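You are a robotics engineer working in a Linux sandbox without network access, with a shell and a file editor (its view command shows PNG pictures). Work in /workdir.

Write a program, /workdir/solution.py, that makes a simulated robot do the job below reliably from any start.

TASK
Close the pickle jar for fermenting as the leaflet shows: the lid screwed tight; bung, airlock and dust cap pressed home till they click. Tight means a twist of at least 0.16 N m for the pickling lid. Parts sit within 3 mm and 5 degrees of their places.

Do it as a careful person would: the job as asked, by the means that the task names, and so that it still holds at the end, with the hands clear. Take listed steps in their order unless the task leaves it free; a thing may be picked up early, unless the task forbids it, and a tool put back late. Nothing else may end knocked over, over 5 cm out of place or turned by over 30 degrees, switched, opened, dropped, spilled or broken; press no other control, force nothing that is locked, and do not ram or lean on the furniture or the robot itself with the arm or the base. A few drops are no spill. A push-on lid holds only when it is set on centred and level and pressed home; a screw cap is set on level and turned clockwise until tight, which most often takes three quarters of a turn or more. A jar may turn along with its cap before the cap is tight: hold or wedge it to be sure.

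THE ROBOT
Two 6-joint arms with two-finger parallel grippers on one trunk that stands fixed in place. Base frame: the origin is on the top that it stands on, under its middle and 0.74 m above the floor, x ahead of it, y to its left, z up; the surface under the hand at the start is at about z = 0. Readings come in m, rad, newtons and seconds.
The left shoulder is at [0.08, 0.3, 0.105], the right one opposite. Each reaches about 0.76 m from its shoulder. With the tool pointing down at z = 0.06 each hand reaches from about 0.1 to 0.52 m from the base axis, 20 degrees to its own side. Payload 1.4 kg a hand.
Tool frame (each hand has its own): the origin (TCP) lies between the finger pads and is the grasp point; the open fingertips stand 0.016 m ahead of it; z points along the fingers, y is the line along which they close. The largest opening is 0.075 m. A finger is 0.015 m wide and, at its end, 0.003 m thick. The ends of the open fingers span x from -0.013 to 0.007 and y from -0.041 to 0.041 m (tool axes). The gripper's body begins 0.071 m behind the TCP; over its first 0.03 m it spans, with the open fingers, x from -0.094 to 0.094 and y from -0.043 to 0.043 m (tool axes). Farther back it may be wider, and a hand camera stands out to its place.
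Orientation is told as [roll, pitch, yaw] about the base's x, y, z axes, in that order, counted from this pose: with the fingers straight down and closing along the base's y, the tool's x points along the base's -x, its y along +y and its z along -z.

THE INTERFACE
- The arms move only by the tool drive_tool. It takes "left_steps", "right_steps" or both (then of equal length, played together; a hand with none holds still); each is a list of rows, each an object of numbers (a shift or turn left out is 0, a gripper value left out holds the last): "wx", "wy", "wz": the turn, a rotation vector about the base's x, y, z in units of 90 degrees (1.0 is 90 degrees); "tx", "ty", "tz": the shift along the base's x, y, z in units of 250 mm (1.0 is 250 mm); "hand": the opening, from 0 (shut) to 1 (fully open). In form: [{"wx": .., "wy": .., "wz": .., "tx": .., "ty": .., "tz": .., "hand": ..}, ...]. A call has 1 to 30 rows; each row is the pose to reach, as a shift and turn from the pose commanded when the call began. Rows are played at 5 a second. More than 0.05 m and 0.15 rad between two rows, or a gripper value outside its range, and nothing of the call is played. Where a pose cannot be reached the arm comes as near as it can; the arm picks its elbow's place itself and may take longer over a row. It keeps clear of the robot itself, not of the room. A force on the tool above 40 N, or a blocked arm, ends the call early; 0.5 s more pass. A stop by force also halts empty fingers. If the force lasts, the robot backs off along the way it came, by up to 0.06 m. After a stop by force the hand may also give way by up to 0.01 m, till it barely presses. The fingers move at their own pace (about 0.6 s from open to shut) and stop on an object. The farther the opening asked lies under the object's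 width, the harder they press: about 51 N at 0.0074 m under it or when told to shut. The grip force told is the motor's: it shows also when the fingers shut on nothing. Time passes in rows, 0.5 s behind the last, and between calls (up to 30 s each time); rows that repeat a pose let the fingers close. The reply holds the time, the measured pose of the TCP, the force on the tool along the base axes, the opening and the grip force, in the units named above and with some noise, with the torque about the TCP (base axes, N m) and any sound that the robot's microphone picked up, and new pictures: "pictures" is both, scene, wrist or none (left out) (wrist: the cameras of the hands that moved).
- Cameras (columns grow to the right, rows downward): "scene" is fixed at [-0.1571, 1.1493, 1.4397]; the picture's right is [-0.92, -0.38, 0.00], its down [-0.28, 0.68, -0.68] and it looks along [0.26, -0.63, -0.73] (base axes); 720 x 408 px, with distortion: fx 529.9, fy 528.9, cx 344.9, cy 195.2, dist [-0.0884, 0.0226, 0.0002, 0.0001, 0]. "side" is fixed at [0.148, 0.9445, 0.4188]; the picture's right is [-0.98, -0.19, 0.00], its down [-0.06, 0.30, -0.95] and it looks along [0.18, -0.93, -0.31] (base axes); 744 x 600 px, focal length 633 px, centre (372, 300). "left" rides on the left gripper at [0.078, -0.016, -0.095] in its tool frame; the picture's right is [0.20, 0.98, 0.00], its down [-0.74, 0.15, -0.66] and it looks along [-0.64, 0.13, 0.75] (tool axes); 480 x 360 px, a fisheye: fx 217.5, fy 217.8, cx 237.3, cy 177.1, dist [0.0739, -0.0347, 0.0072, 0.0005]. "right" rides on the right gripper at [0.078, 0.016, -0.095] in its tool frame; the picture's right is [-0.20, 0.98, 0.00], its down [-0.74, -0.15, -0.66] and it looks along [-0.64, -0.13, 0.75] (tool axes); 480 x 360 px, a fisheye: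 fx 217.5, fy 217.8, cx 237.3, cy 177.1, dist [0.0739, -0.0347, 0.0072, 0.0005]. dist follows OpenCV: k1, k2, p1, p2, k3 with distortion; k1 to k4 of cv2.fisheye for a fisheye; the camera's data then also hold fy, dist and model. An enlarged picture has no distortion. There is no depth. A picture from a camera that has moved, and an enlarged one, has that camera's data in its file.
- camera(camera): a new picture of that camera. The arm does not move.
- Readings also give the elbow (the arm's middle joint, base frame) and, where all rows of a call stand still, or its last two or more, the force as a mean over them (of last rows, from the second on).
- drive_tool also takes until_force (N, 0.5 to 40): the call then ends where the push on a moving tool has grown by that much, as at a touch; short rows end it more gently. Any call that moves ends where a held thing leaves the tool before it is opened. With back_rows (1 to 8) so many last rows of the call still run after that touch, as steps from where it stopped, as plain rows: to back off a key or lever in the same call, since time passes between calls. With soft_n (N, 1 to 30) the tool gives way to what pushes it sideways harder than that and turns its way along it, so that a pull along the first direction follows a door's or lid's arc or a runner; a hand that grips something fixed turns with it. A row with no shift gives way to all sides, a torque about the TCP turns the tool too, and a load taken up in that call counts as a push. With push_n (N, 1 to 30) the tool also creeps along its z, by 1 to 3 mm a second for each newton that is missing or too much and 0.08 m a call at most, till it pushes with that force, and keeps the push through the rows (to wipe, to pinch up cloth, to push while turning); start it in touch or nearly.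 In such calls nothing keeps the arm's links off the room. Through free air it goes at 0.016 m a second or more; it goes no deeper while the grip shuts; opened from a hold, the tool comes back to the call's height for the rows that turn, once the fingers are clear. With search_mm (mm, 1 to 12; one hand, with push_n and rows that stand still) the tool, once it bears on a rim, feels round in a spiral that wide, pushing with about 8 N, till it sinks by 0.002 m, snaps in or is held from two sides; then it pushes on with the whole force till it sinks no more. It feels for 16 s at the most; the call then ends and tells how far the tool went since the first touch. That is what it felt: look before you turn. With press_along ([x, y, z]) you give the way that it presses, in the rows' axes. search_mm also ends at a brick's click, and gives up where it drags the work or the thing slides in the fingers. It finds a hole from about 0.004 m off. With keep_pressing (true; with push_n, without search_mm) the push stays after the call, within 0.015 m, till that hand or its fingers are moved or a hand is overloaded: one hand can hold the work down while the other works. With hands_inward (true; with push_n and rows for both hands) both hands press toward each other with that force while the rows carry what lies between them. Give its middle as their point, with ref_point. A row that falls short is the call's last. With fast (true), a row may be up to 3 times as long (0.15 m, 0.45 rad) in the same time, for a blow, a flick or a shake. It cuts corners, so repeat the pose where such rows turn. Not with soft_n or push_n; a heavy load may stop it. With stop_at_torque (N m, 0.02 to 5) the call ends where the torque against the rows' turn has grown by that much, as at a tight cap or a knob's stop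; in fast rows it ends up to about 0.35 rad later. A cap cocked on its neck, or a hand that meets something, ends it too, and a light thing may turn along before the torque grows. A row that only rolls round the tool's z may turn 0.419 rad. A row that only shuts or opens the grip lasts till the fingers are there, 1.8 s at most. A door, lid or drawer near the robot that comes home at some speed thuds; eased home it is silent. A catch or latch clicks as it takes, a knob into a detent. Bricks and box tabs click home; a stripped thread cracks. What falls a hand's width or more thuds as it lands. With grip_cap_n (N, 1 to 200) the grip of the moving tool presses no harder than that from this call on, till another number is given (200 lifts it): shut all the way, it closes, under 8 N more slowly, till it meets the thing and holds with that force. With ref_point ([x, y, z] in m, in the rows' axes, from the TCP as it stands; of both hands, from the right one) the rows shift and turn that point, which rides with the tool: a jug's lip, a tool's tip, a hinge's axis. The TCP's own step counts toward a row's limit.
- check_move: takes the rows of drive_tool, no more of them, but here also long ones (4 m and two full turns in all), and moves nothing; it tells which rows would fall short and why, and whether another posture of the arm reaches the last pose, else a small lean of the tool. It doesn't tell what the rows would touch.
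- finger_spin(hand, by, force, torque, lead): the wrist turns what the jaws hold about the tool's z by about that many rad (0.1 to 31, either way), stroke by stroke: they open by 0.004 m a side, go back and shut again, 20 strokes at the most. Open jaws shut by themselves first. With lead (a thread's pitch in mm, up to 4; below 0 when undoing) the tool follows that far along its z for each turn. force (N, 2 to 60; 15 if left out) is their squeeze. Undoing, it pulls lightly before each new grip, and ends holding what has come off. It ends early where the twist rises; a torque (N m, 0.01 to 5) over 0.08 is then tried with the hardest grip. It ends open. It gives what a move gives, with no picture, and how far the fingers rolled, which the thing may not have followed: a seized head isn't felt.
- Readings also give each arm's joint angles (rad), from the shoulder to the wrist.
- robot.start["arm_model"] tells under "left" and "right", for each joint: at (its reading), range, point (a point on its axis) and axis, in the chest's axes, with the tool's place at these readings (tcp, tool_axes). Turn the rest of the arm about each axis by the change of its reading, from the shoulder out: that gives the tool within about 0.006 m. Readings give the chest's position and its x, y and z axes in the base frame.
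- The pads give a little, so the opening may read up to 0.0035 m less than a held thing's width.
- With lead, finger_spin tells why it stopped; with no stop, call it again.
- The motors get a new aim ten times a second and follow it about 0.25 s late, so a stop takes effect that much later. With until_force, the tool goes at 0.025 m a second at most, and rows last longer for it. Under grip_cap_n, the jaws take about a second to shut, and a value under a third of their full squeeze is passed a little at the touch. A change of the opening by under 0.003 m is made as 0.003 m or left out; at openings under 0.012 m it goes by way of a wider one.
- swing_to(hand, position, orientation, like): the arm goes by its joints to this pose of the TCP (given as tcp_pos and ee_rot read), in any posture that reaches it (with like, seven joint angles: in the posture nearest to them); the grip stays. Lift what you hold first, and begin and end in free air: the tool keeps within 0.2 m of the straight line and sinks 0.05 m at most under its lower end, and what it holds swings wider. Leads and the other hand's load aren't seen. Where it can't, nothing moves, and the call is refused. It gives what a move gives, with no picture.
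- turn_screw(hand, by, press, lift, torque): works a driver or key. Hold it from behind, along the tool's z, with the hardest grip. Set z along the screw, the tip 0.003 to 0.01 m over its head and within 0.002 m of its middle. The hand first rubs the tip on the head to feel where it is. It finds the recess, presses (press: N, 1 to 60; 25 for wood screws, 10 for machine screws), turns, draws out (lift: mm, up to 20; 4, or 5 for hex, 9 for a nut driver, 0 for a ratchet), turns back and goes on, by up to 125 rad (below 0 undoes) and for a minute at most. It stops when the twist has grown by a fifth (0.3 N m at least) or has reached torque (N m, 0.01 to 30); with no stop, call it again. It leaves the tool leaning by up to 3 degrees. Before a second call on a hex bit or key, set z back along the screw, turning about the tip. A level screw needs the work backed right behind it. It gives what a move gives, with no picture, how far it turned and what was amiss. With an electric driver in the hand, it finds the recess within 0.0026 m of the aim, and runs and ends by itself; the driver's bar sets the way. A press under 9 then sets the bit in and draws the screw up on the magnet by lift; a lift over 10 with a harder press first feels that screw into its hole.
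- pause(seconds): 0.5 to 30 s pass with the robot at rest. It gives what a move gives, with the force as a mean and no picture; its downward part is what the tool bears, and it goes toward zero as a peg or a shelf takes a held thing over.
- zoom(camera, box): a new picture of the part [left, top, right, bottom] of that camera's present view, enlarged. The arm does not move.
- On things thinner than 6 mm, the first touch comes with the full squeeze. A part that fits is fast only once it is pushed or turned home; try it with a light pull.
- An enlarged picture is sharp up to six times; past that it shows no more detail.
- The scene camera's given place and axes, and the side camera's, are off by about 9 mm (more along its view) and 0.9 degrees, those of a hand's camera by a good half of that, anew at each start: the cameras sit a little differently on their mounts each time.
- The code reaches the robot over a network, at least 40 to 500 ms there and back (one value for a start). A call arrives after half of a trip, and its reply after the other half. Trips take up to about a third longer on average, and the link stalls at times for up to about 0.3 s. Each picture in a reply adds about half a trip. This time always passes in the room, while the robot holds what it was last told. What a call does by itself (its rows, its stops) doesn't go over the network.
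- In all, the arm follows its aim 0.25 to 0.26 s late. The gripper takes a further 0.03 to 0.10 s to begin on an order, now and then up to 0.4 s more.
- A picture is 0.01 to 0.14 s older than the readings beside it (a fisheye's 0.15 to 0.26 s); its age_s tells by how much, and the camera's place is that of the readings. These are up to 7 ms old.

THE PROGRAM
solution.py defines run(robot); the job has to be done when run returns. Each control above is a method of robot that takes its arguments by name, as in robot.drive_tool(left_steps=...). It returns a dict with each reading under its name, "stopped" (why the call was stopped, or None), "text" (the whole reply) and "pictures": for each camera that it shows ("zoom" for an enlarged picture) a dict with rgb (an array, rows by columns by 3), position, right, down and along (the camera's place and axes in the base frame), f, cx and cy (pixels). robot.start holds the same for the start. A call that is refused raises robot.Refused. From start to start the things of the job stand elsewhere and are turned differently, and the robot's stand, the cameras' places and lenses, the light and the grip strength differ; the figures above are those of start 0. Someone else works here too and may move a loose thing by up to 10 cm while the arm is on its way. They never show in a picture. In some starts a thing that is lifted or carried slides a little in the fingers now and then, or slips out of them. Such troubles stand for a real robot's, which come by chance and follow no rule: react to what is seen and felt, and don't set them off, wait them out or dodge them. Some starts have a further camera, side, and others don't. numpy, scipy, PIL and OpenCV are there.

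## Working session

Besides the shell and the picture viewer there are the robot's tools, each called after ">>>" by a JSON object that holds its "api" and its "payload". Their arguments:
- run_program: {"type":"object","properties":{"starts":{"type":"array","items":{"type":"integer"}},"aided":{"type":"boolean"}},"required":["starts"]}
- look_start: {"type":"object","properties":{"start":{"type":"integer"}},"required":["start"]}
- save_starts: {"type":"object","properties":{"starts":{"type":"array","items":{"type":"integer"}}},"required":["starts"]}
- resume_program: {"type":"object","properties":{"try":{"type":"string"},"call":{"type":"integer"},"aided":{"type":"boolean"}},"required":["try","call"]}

Start 0 reads:
t: 0.0
left_tcp_pos: [0.3984, 0.2978, 0.1338]
left_ee_rot: [-0.002, -0.002, 0.002]
left_force: [0.5, -0.1, 1.0]
left_moment: [-0.03, 0.01, 0.0]
left_opening: 0.075
left_grip_force: 0.0
left_joint angles: [0.005, 0.436, 0.0, 1.257, 1.447, 1.569, 0.007]
left_elbow: [0.1919, 0.299, 0.344]
right_tcp_pos: [0.3989, -0.2979, 0.1308]
right_ee_rot: [0.002, -0.004, -0.003]
right_force: [-0.5, 0.2, 0.3]
right_moment: [0.03, 0.0, 0.04]
right_opening: 0.075
right_grip_force: 0.1
right_joint angles: [0.003, 0.435, 0.0, 1.271, 1.433, 1.569, 0.007]
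right_elbow: [0.1911, -0.2989, 0.3451]
chest position: [-0.0002, 0.0, 0.105]
chest axes: [[1.0, 0.0, 0.0], [0.0, 1.0, 0.0], [0.0, 0.0, 1.0]]
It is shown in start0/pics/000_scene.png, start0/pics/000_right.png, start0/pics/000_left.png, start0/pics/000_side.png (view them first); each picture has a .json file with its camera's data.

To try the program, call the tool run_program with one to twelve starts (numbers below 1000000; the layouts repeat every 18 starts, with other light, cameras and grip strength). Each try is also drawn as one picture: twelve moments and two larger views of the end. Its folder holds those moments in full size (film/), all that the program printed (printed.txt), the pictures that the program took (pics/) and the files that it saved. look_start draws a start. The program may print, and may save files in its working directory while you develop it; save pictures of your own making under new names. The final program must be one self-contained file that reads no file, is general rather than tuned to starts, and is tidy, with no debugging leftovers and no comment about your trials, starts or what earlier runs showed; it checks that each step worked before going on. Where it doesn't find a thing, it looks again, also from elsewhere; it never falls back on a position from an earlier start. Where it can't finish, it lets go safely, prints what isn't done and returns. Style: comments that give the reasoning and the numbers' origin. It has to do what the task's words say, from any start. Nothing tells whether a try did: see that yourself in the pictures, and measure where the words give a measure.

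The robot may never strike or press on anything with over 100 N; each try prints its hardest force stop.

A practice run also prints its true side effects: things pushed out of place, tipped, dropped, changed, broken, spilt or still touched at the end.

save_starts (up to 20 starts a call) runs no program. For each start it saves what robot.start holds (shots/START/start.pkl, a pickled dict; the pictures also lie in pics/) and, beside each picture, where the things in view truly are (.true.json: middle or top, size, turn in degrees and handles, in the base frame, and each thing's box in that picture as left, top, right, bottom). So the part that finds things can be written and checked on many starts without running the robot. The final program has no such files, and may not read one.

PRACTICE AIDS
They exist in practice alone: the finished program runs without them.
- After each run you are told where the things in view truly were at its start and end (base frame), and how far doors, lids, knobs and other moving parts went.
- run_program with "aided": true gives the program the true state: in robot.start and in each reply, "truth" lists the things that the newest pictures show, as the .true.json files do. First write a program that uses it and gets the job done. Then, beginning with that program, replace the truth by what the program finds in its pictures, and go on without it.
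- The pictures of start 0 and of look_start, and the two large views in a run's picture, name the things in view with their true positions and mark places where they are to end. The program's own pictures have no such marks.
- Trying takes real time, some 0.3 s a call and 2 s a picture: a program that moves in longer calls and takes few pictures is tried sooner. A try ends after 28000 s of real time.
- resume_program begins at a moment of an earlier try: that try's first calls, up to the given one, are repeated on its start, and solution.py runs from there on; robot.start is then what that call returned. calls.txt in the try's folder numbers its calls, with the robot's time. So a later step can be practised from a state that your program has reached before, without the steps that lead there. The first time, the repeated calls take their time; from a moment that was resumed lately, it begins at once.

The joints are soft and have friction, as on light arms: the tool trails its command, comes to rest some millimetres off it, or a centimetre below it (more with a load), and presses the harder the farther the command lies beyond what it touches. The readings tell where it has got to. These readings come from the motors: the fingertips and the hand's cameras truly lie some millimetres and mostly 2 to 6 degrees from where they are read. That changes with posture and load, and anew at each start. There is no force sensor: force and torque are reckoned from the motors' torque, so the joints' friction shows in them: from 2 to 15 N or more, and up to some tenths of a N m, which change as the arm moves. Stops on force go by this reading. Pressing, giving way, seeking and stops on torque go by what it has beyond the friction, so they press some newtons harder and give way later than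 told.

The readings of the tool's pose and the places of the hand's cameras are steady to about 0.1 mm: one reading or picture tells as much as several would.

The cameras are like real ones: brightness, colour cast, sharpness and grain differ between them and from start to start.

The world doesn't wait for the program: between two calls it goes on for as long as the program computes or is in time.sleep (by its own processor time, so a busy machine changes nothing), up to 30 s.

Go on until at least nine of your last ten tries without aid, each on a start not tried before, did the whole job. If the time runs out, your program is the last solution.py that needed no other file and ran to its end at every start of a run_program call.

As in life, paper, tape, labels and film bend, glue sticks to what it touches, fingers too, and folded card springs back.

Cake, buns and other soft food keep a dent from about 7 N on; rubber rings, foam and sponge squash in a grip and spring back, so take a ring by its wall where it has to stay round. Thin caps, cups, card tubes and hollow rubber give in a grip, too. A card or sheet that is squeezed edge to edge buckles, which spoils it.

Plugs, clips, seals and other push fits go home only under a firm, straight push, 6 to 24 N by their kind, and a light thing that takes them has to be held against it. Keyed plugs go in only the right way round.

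```bash
cd /workdir; ls -laR . | head -50; for f in start0/pics/*.json; do echo $f; cat $f; echo; done; nproc; python3 -c "import cv2, numpy, scipy; print(cv2.__version__, numpy.__version__, scipy.__version__)"
```

```text
.:
total 16
drwxr-xr-x  4 agent agent 4096 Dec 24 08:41 .
drwxr-xr-x 22 root  root  4096 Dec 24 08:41 ..
drwxr-xr-x  2 agent agent 4096 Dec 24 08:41 pics
drwxr-xr-x  3 agent agent 4096 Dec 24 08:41 start0

./pics:
total 8
drwxr-xr-x 2 agent agent 4096 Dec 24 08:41 .
drwxr-xr-x 4 agent agent 4096 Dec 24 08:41 ..

./start0:
total 12
drwxr-xr-x 3 agent agent 4096 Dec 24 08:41 .
drwxr-xr-x 4 agent agent 4096 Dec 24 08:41 ..
drwxr-xr-x 2 agent agent 4096 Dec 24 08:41 pics

./start0/pics:
total 1672
drwxr-xr-x 2 agent agent   4096 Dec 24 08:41 .
drwxr-xr-x 3 agent agent   4096 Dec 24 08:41 ..
-rw-r--r-- 1 agent agent    275 Jan  1  1970 000_left.json
-rw-r--r-- 1 agent agent 260410 Jan  1  1970 000_left.png
-rw-r--r-- 1 agent agent    275 Jan  1  1970 000_right.json
-rw-r--r-- 1 agent agent 229165 Jan  1  1970 000_right.png
-rw-r--r-- 1 agent agent    277 Jan  1  1970 000_scene.json
-rw-r--r-- 1 agent agent 496221 Jan  1  1970 000_scene.png
-rw-r--r-- 1 agent agent    197 Jan  1  1970 000_side.json
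-rw-r--r-- 1 agent agent 694122 Jan  1  1970 000_side.png
start0/pics/000_left.json
{"position": [0.3202, 0.2819, 0.2281], "right": [-0.2048, 0.9788, -0.0026], "down": [0.7368, 0.1559, 0.6579], "along": [0.6443, 0.1329, -0.7531], "f": 217.5, "cx": 237.3, "cy": 177.1, "fy": 217.8, "dist": [0.0739, -0.0347, 0.0072, 0.0005], "model": "fisheye", "age_s": 0.233}
start0/pics/000_right.json
{"position": [0.3201, -0.2812, 0.2254], "right": [0.2055, 0.9787, 0.0026], "down": [0.735, -0.1561, 0.6598], "along": [0.6462, -0.1337, -0.7515], "f": 217.5, "cx": 237.3, "cy": 177.1, "fy": 217.8, "dist": [0.0739, -0.0347, 0.0072, 0.0005], "model": "fisheye", "age_s": 0.172}
start0/pics/000_scene.json
{"position": [-0.1571, 1.1493, 1.4397], "right": [-0.9237, -0.3832, 0.0], "down": [-0.2806, 0.6765, -0.6809], "along": [0.2609, -0.629, -0.7324], "f": 529.9, "cx": 344.9, "cy": 195.2, "fy": 528.9, "dist": [-0.0884, 0.0226, 0.0002, 0.0001, 0], "model": "radial", "age_s": 0.078}
start0/pics/000_side.json
{"position": [0.148, 0.9445, 0.4188], "right": [-0.9823, -0.1871, 0.0], "down": [-0.0576, 0.3024, -0.9514], "along": [0.178, -0.9346, -0.3079], "f": 633.4, "cx": 372.0, "cy": 300.0, "age_s": 0.071}
2
4.12.0 2.3.5 1.16.1
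```

View /workdir/start0/pics/000_scene.png

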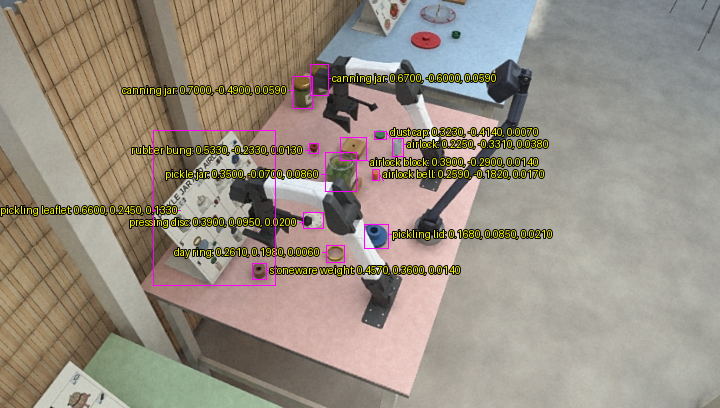

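View /workdir/start0/pics/000_side.png

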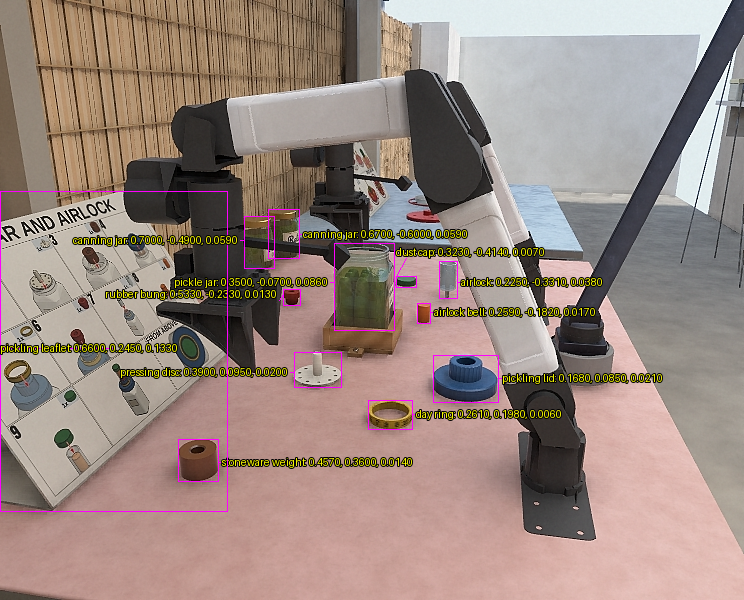

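View /workdir/start0/pics/000_left.png

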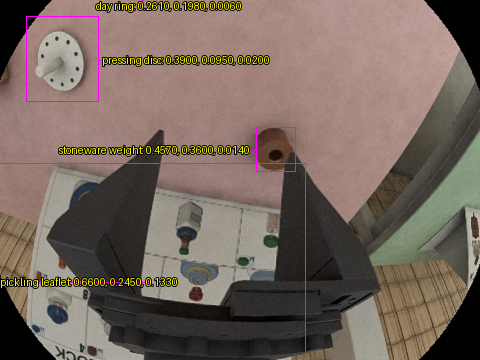

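View /workdir/start0/pics/000_right.png

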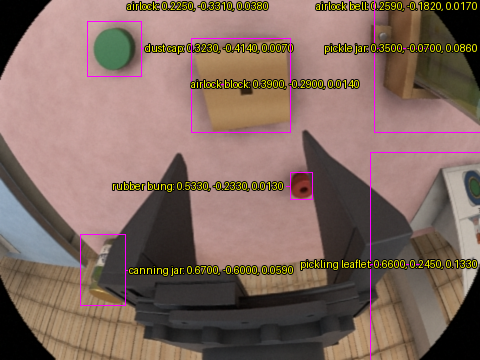

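>>> {"api": "save_starts", "payload": {"starts": [0,1,2,3,4,5,6,7,8,9,10,11,12,13,14,15,16,17]}}

```text
shots/0: start.pkl, pics/000_scene.true.json, pics/000_right.true.json, pics/000_left.true.json, pics/000_side.true.json
shots/1: start.pkl, pics/000_scene.true.json, pics/000_right.true.json, pics/000_left.true.json, pics/000_side.true.json
shots/2: start.pkl, pics/000_scene.true.json, pics/000_right.true.json, pics/000_left.true.json, pics/000_side.true.json
shots/3: start.pkl, pics/000_scene.true.json, pics/000_right.true.json, pics/000_left.true.json, pics/000_side.true.json
shots/4: start.pkl, pics/000_scene.true.json, pics/000_right.true.json, pics/000_left.true.json, pics/000_side.true.json
shots/5: start.pkl, pics/000_scene.true.json, pics/000_right.true.json, pics/000_left.true.json, pics/000_side.true.json
shots/6: start.pkl, pics/000_scene.true.json, pics/000_right.true.json, pics/000_left.true.json, pics/000_side.true.json
shots/7: start.pkl, pics/000_scene.true.json, pics/000_right.true.json, pics/000_left.true.json, pics/000_side.true.json
shots/8: start.pkl, pics/000_scene.true.json, pics/000_right.true.json, pics/000_left.true.json, pics/000_side.true.json
shots/9: start.pkl, pics/000_scene.true.json, pics/000_right.true.json, pics/000_left.true.json, pics/000_side.true.json
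shots/10: start.pkl, pics/000_scene.true.json, pics/000_right.true.json, pics/000_left.true.json, pics/000_side.true.json
shots/11: start.pkl, pics/000_scene.true.json, pics/000_right.true.json, pics/000_left.true.json, pics/000_side.true.json
shots/12: start.pkl, pics/000_scene.true.json, pics/000_right.true.json, pics/000_left.true.json, pics/000_side.true.json
shots/13: start.pkl, pics/000_scene.true.json, pics/000_right.true.json, pics/000_left.true.json, pics/000_side.true.json
shots/14: start.pkl, pics/000_scene.true.json, pics/000_right.true.json, pics/000_left.true.json, pics/000_side.true.json
shots/15: start.pkl, pics/000_scene.true.json, pics/000_right.true.json, pics/000_left.true.json, pics/000_side.true.json
shots/16: start.pkl, pics/000_scene.true.json, pics/000_right.true.json, pics/000_left.true.json, pics/000_side.true.json
shots/17: start.pkl, pics/000_scene.true.json, pics/000_right.true.json, pics/000_left.true.json, pics/000_side.true.json
```

```bash
cd /workdir; ls shots/0 shots/0/pics; cat shots/0/pics/000_scene.true.json; echo; python3 -c "
import pickle
s=pickle.load(open('shots/0/start.pkl','rb'))
for k,v in s.items():
    if k=='pictures':
        for c,p in v.items(): print(c,{a:(b.shape if a=='rgb' else b) for a,b in p.items()})
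    else: print(k,v)
"
```

```text
shots/0:
pics
start.pkl

shots/0/pics:
000_left.json
000_left.png
000_left.true.json
000_right.json
000_right.png
000_right.true.json
000_scene.json
000_scene.png
000_scene.true.json
000_side.json
000_side.png
000_side.true.json
{"time_s": 0.0, "things": [{"name": "pressing disc", "centre": [0.39, 0.095, 0.02], "size": [0.072, 0.072, 0.04], "yaw": -143.0, "tilt": 0, "foot_top_z": [0.0, 0.04], "box": [303, 212, 323, 228]}, {"name": "stoneware weight", "centre": [0.457, 0.36, 0.014], "size": [0.042, 0.04, 0.028], "yaw": -89.0, "tilt": 0, "foot_top_z": [0.0, 0.028], "box": [252, 263, 266, 279]}, {"name": "day ring", "centre": [0.261, 0.198, 0.006], "size": [0.058, 0.057, 0.012], "yaw": 167.0, "tilt": 0, "foot_top_z": [0.0, 0.012], "box": [326, 245, 344, 262]}, {"name": "airlock bell", "centre": [0.259, -0.182, 0.017], "size": [0.024, 0.024, 0.033], "yaw": -38.0, "tilt": 0, "foot_top_z": [0.0, 0.033], "box": [372, 169, 379, 180]}, {"name": "pickling lid", "centre": [0.168, 0.085, 0.021], "size": [0.095, 0.095, 0.042], "yaw": -165.0, "tilt": 0, "foot_top_z": [0.0, 0.042], "box": [364, 224, 388, 248]}, {"name": "rubber bung", "centre": [0.533, -0.233, 0.013], "size": [0.033, 0.031, 0.026], "yaw": -75.0, "tilt": 0, "foot_top_z": [0.0, 0.026], "box": [309, 143, 318, 153]}, {"name": "airlock", "centre": [0.225, -0.331, 0.038], "size": [0.036, 0.036, 0.076], "yaw": 50.0, "tilt": 0, "foot_top_z": [0.0, 0.076], "box": [392, 138, 403, 156]}, {"name": "dust cap", "centre": [0.323, -0.414, 0.007], "size": [0.044, 0.044, 0.013], "yaw": 67.0, "tilt": 0, "foot_top_z": [0.0, 0.013], "box": [374, 131, 386, 139]}, {"name": "airlock block", "centre": [0.39, -0.29, 0.014], "size": [0.08, 0.08, 0.028], "yaw": -90.0, "tilt": 0, "foot_top_z": [0.0, 0.028], "box":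 [340, 137, 366, 160]}, {"name": "pickle jar", "centre": [0.35, -0.07, 0.086], "size": [0.092, 0.092, 0.155], "yaw": -90.0, "tilt": 0, "foot_top_z": [0.008, 0.163], "box": [325, 152, 356, 191]}, {"name": "pickling leaflet", "centre": [0.66, 0.245, 0.133], "size": [0.42, 0.193, 0.265], "yaw": -92.0, "tilt": 0, "foot_top_z": [0.0, 0.265], "box": [153, 130, 275, 285]}, {"name": "canning jar", "centre": [0.7, -0.49, 0.059], "size": [0.078, 0.074, 0.118], "yaw": -76.0, "tilt": 0, "foot_top_z": [0.0, 0.118], "box": [293, 76, 312, 108]}, {"name": "canning jar", "centre": [0.67, -0.6, 0.059], "size": [0.078, 0.074, 0.118], "yaw": -101.0, "tilt": 0, "foot_top_z": [0.0, 0.118], "box": [310, 64, 328, 95]}]}
stopped None
text t: 0.0
left_tcp_pos: [0.3984, 0.2978, 0.1338]
left_ee_rot: [-0.002, -0.002, 0.002]
left_force: [0.5, -0.1, 1.0]
left_moment: [-0.03, 0.01, 0.0]
left_opening: 0.075
left_grip_force: 0.0
left_joint angles: [0.005, 0.436, 0.0, 1.257, 1.447, 1.569, 0.007]
left_elbow: [0.1919, 0.299, 0.344]
right_tcp_pos: [0.3989, -0.2979, 0.1308]
right_ee_rot: [0.002, -0.004, -0.003]
right_force: [-0.5, 0.2, 0.3]
right_moment: [0.03, 0.0, 0.04]
right_opening: 0.075
right_grip_force: 0.1
right_joint angles: [0.003, 0.435, 0.0, 1.271, 1.433, 1.569, 0.007]
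right_elbow: [0.1911, -0.2989, 0.3451]
chest position: [-0.0002, 0.0, 0.105]
chest axes: [[1.0, 0.0, 0.0], [0.0, 1.0, 0.0], [0.0, 0.0, 1.0]]
t 0.0
left_tcp_pos [0.3984, 0.2978, 0.1338]
left_ee_rot [-0.002, -0.002, 0.002]
left_force [0.5, -0.1, 1.0]
left_moment [-0.03, 0.01, 0.0]
left_opening 0.075
left_grip_force 0.0
left_joint angles [0.005, 0.436, 0.0, 1.257, 1.447, 1.569, 0.007]
left_elbow [0.1919, 0.299, 0.344]
right_tcp_pos [0.3989, -0.2979, 0.1308]
right_ee_rot [0.002, -0.004, -0.003]
right_force [-0.5, 0.2, 0.3]
right_moment [0.03, 0.0, 0.04]
right_opening 0.075
right_grip_force 0.1
right_joint angles [0.003, 0.435, 0.0, 1.271, 1.433, 1.569, 0.007]
right_elbow [0.1911, -0.2989, 0.3451]
chest position [-0.0002, 0.0, 0.105]
chest axes [[1.0, 0.0, 0.0], [0.0, 1.0, 0.0], [0.0, 0.0, 1.0]]
scene {'position': array([-0.1571,  1.1493,  1.4397]), 'right': array([-0.9237, -0.3832,  0.    ]), 'down': array([-0.2806,  0.6765, -0.6809]), 'along': array([ 0.2609, -0.629 , -0.7324]), 'f': 529.9, 'cx': 344.9, 'cy': 195.2, 'fy': 528.9, 'dist': array([-0.0884,  0.0226,  0.0002,  0.0001,  0.    ]), 'model': 'radial', 'age_s': 0.078, 'rgb': (408, 720, 3)}
right {'position': array([ 0.3201, -0.2812,  0.2254]), 'right': array([0.2055, 0.9787, 0.0026]), 'down': array([ 0.735 , -0.1561,  0.6598]), 'along': array([ 0.6462, -0.1337, -0.7515]), 'f': 217.5, 'cx': 237.3, 'cy': 177.1, 'fy': 217.8, 'dist': array([ 0.0739, -0.0347,  0.0072,  0.0005]), 'model': 'fisheye', 'age_s': 0.172, 'rgb': (360, 480, 3)}
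left {'position': array([0.3202, 0.2819, 0.2281]), 'right': array([-0.2048,  0.9788, -0.0026]), 'down': array([0.7368, 0.1559, 0.6579]), 'along': array([ 0.6443,  0.1329, -0.7531]), 'f': 217.5, 'cx': 237.3, 'cy': 177.1, 'fy': 217.8, 'dist': array([ 0.0739, -0.0347,  0.0072,  0.0005]), 'model': 'fisheye', 'age_s': 0.233, 'rgb': (360, 480, 3)}
side {'position': array([0.148 , 0.9445, 0.4188]), 'right': array([-0.9823, -0.1871,  0.    ]), 'down': array([-0.0576,  0.3024, -0.9514]), 'along': array([ 0.178 , -0.9346, -0.3079]), 'f': 633.4, 'cx': 372.0, 'cy': 300.0, 'age_s': 0.071, 'rgb': (600, 744, 3)}
arm_model {'left': {'at': [0.00454, 0.43616, 0.0, 1.25646, 1.44775, 1.5687, 0.00663], 'range': [[-2.58309, 3.01942], [-1.53589, 2.05949], [0.0, 0.0], [0.03491, 3.05433], [-1.53589, 1.53589], [0.03491, 3.10669], [-2.05949, 2.05949]], 'point': [[0.06, 0.3, -0.0409], [0.08, 0.2999, 0.0], [0.08, 0.2999, 0.0], [0.1915, 0.2994, 0.2393], [0.442, 0.2983, 0.2691], [0.4816, 0.2981, 0.1951], [0.4421, 0.2982, 0.1598]], 'axis': [[0.0, 0.0, -1.0], [0.0045, 1.0, 0.0], [0.0, 0.0, 0.0], [0.0045, 1.0, 0.0], [0.0045, 1.0, 0.0], [1.0, -0.0045, 0.0012], [-0.0012, 0.0021, 1.0]], 'slides': [False, False, False, False, False, False, False], 'tcp': [0.3983, 0.2979, 0.0287], 'tool_axes': [[-1.0, -0.0021, -0.0012], [-0.0021, 1.0, -0.0021], [0.0012, -0.0021, -1.0]]}, 'right': {'at': [0.00401, 0.43371, 0.0, 1.27112, 1.43274, 1.56905, 0.00698], 'range': [[-2.58309, 3.01942], [-1.53589, 2.05949], [0.0, 0.0], [0.03491, 3.05433], [-1.53589, 1.53589], [0.03491, 3.10669], [-2.05949, 2.05949]], 'point': [[0.06, -0.3, -0.0409], [0.08, -0.2999, 0.0], [0.08, -0.2999, 0.0], [0.1909, -0.2994, 0.2396], [0.4418, -0.2984, 0.2663], [0.4816, -0.2983, 0.1925], [0.4422, -0.2984, 0.157]], 'axis': [[0.0, 0.0, 1.0], [-0.0041, 1.0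, 0.0], [0.0, 0.0, 0.0], [-0.0041, 1.0, 0.0], [-0.0041, 1.0, 0.0], [-1.0, -0.0041, -0.004], [0.004, 0.0017, -1.0]], 'slides': [False, False, False, False, False, False, False], 'tcp': [0.3987, -0.298, 0.0258], 'tool_axes': [[-1.0, 0.0029, -0.004], [0.0029, 1.0, 0.0017], [0.004, 0.0017, -1.0]]}}
```

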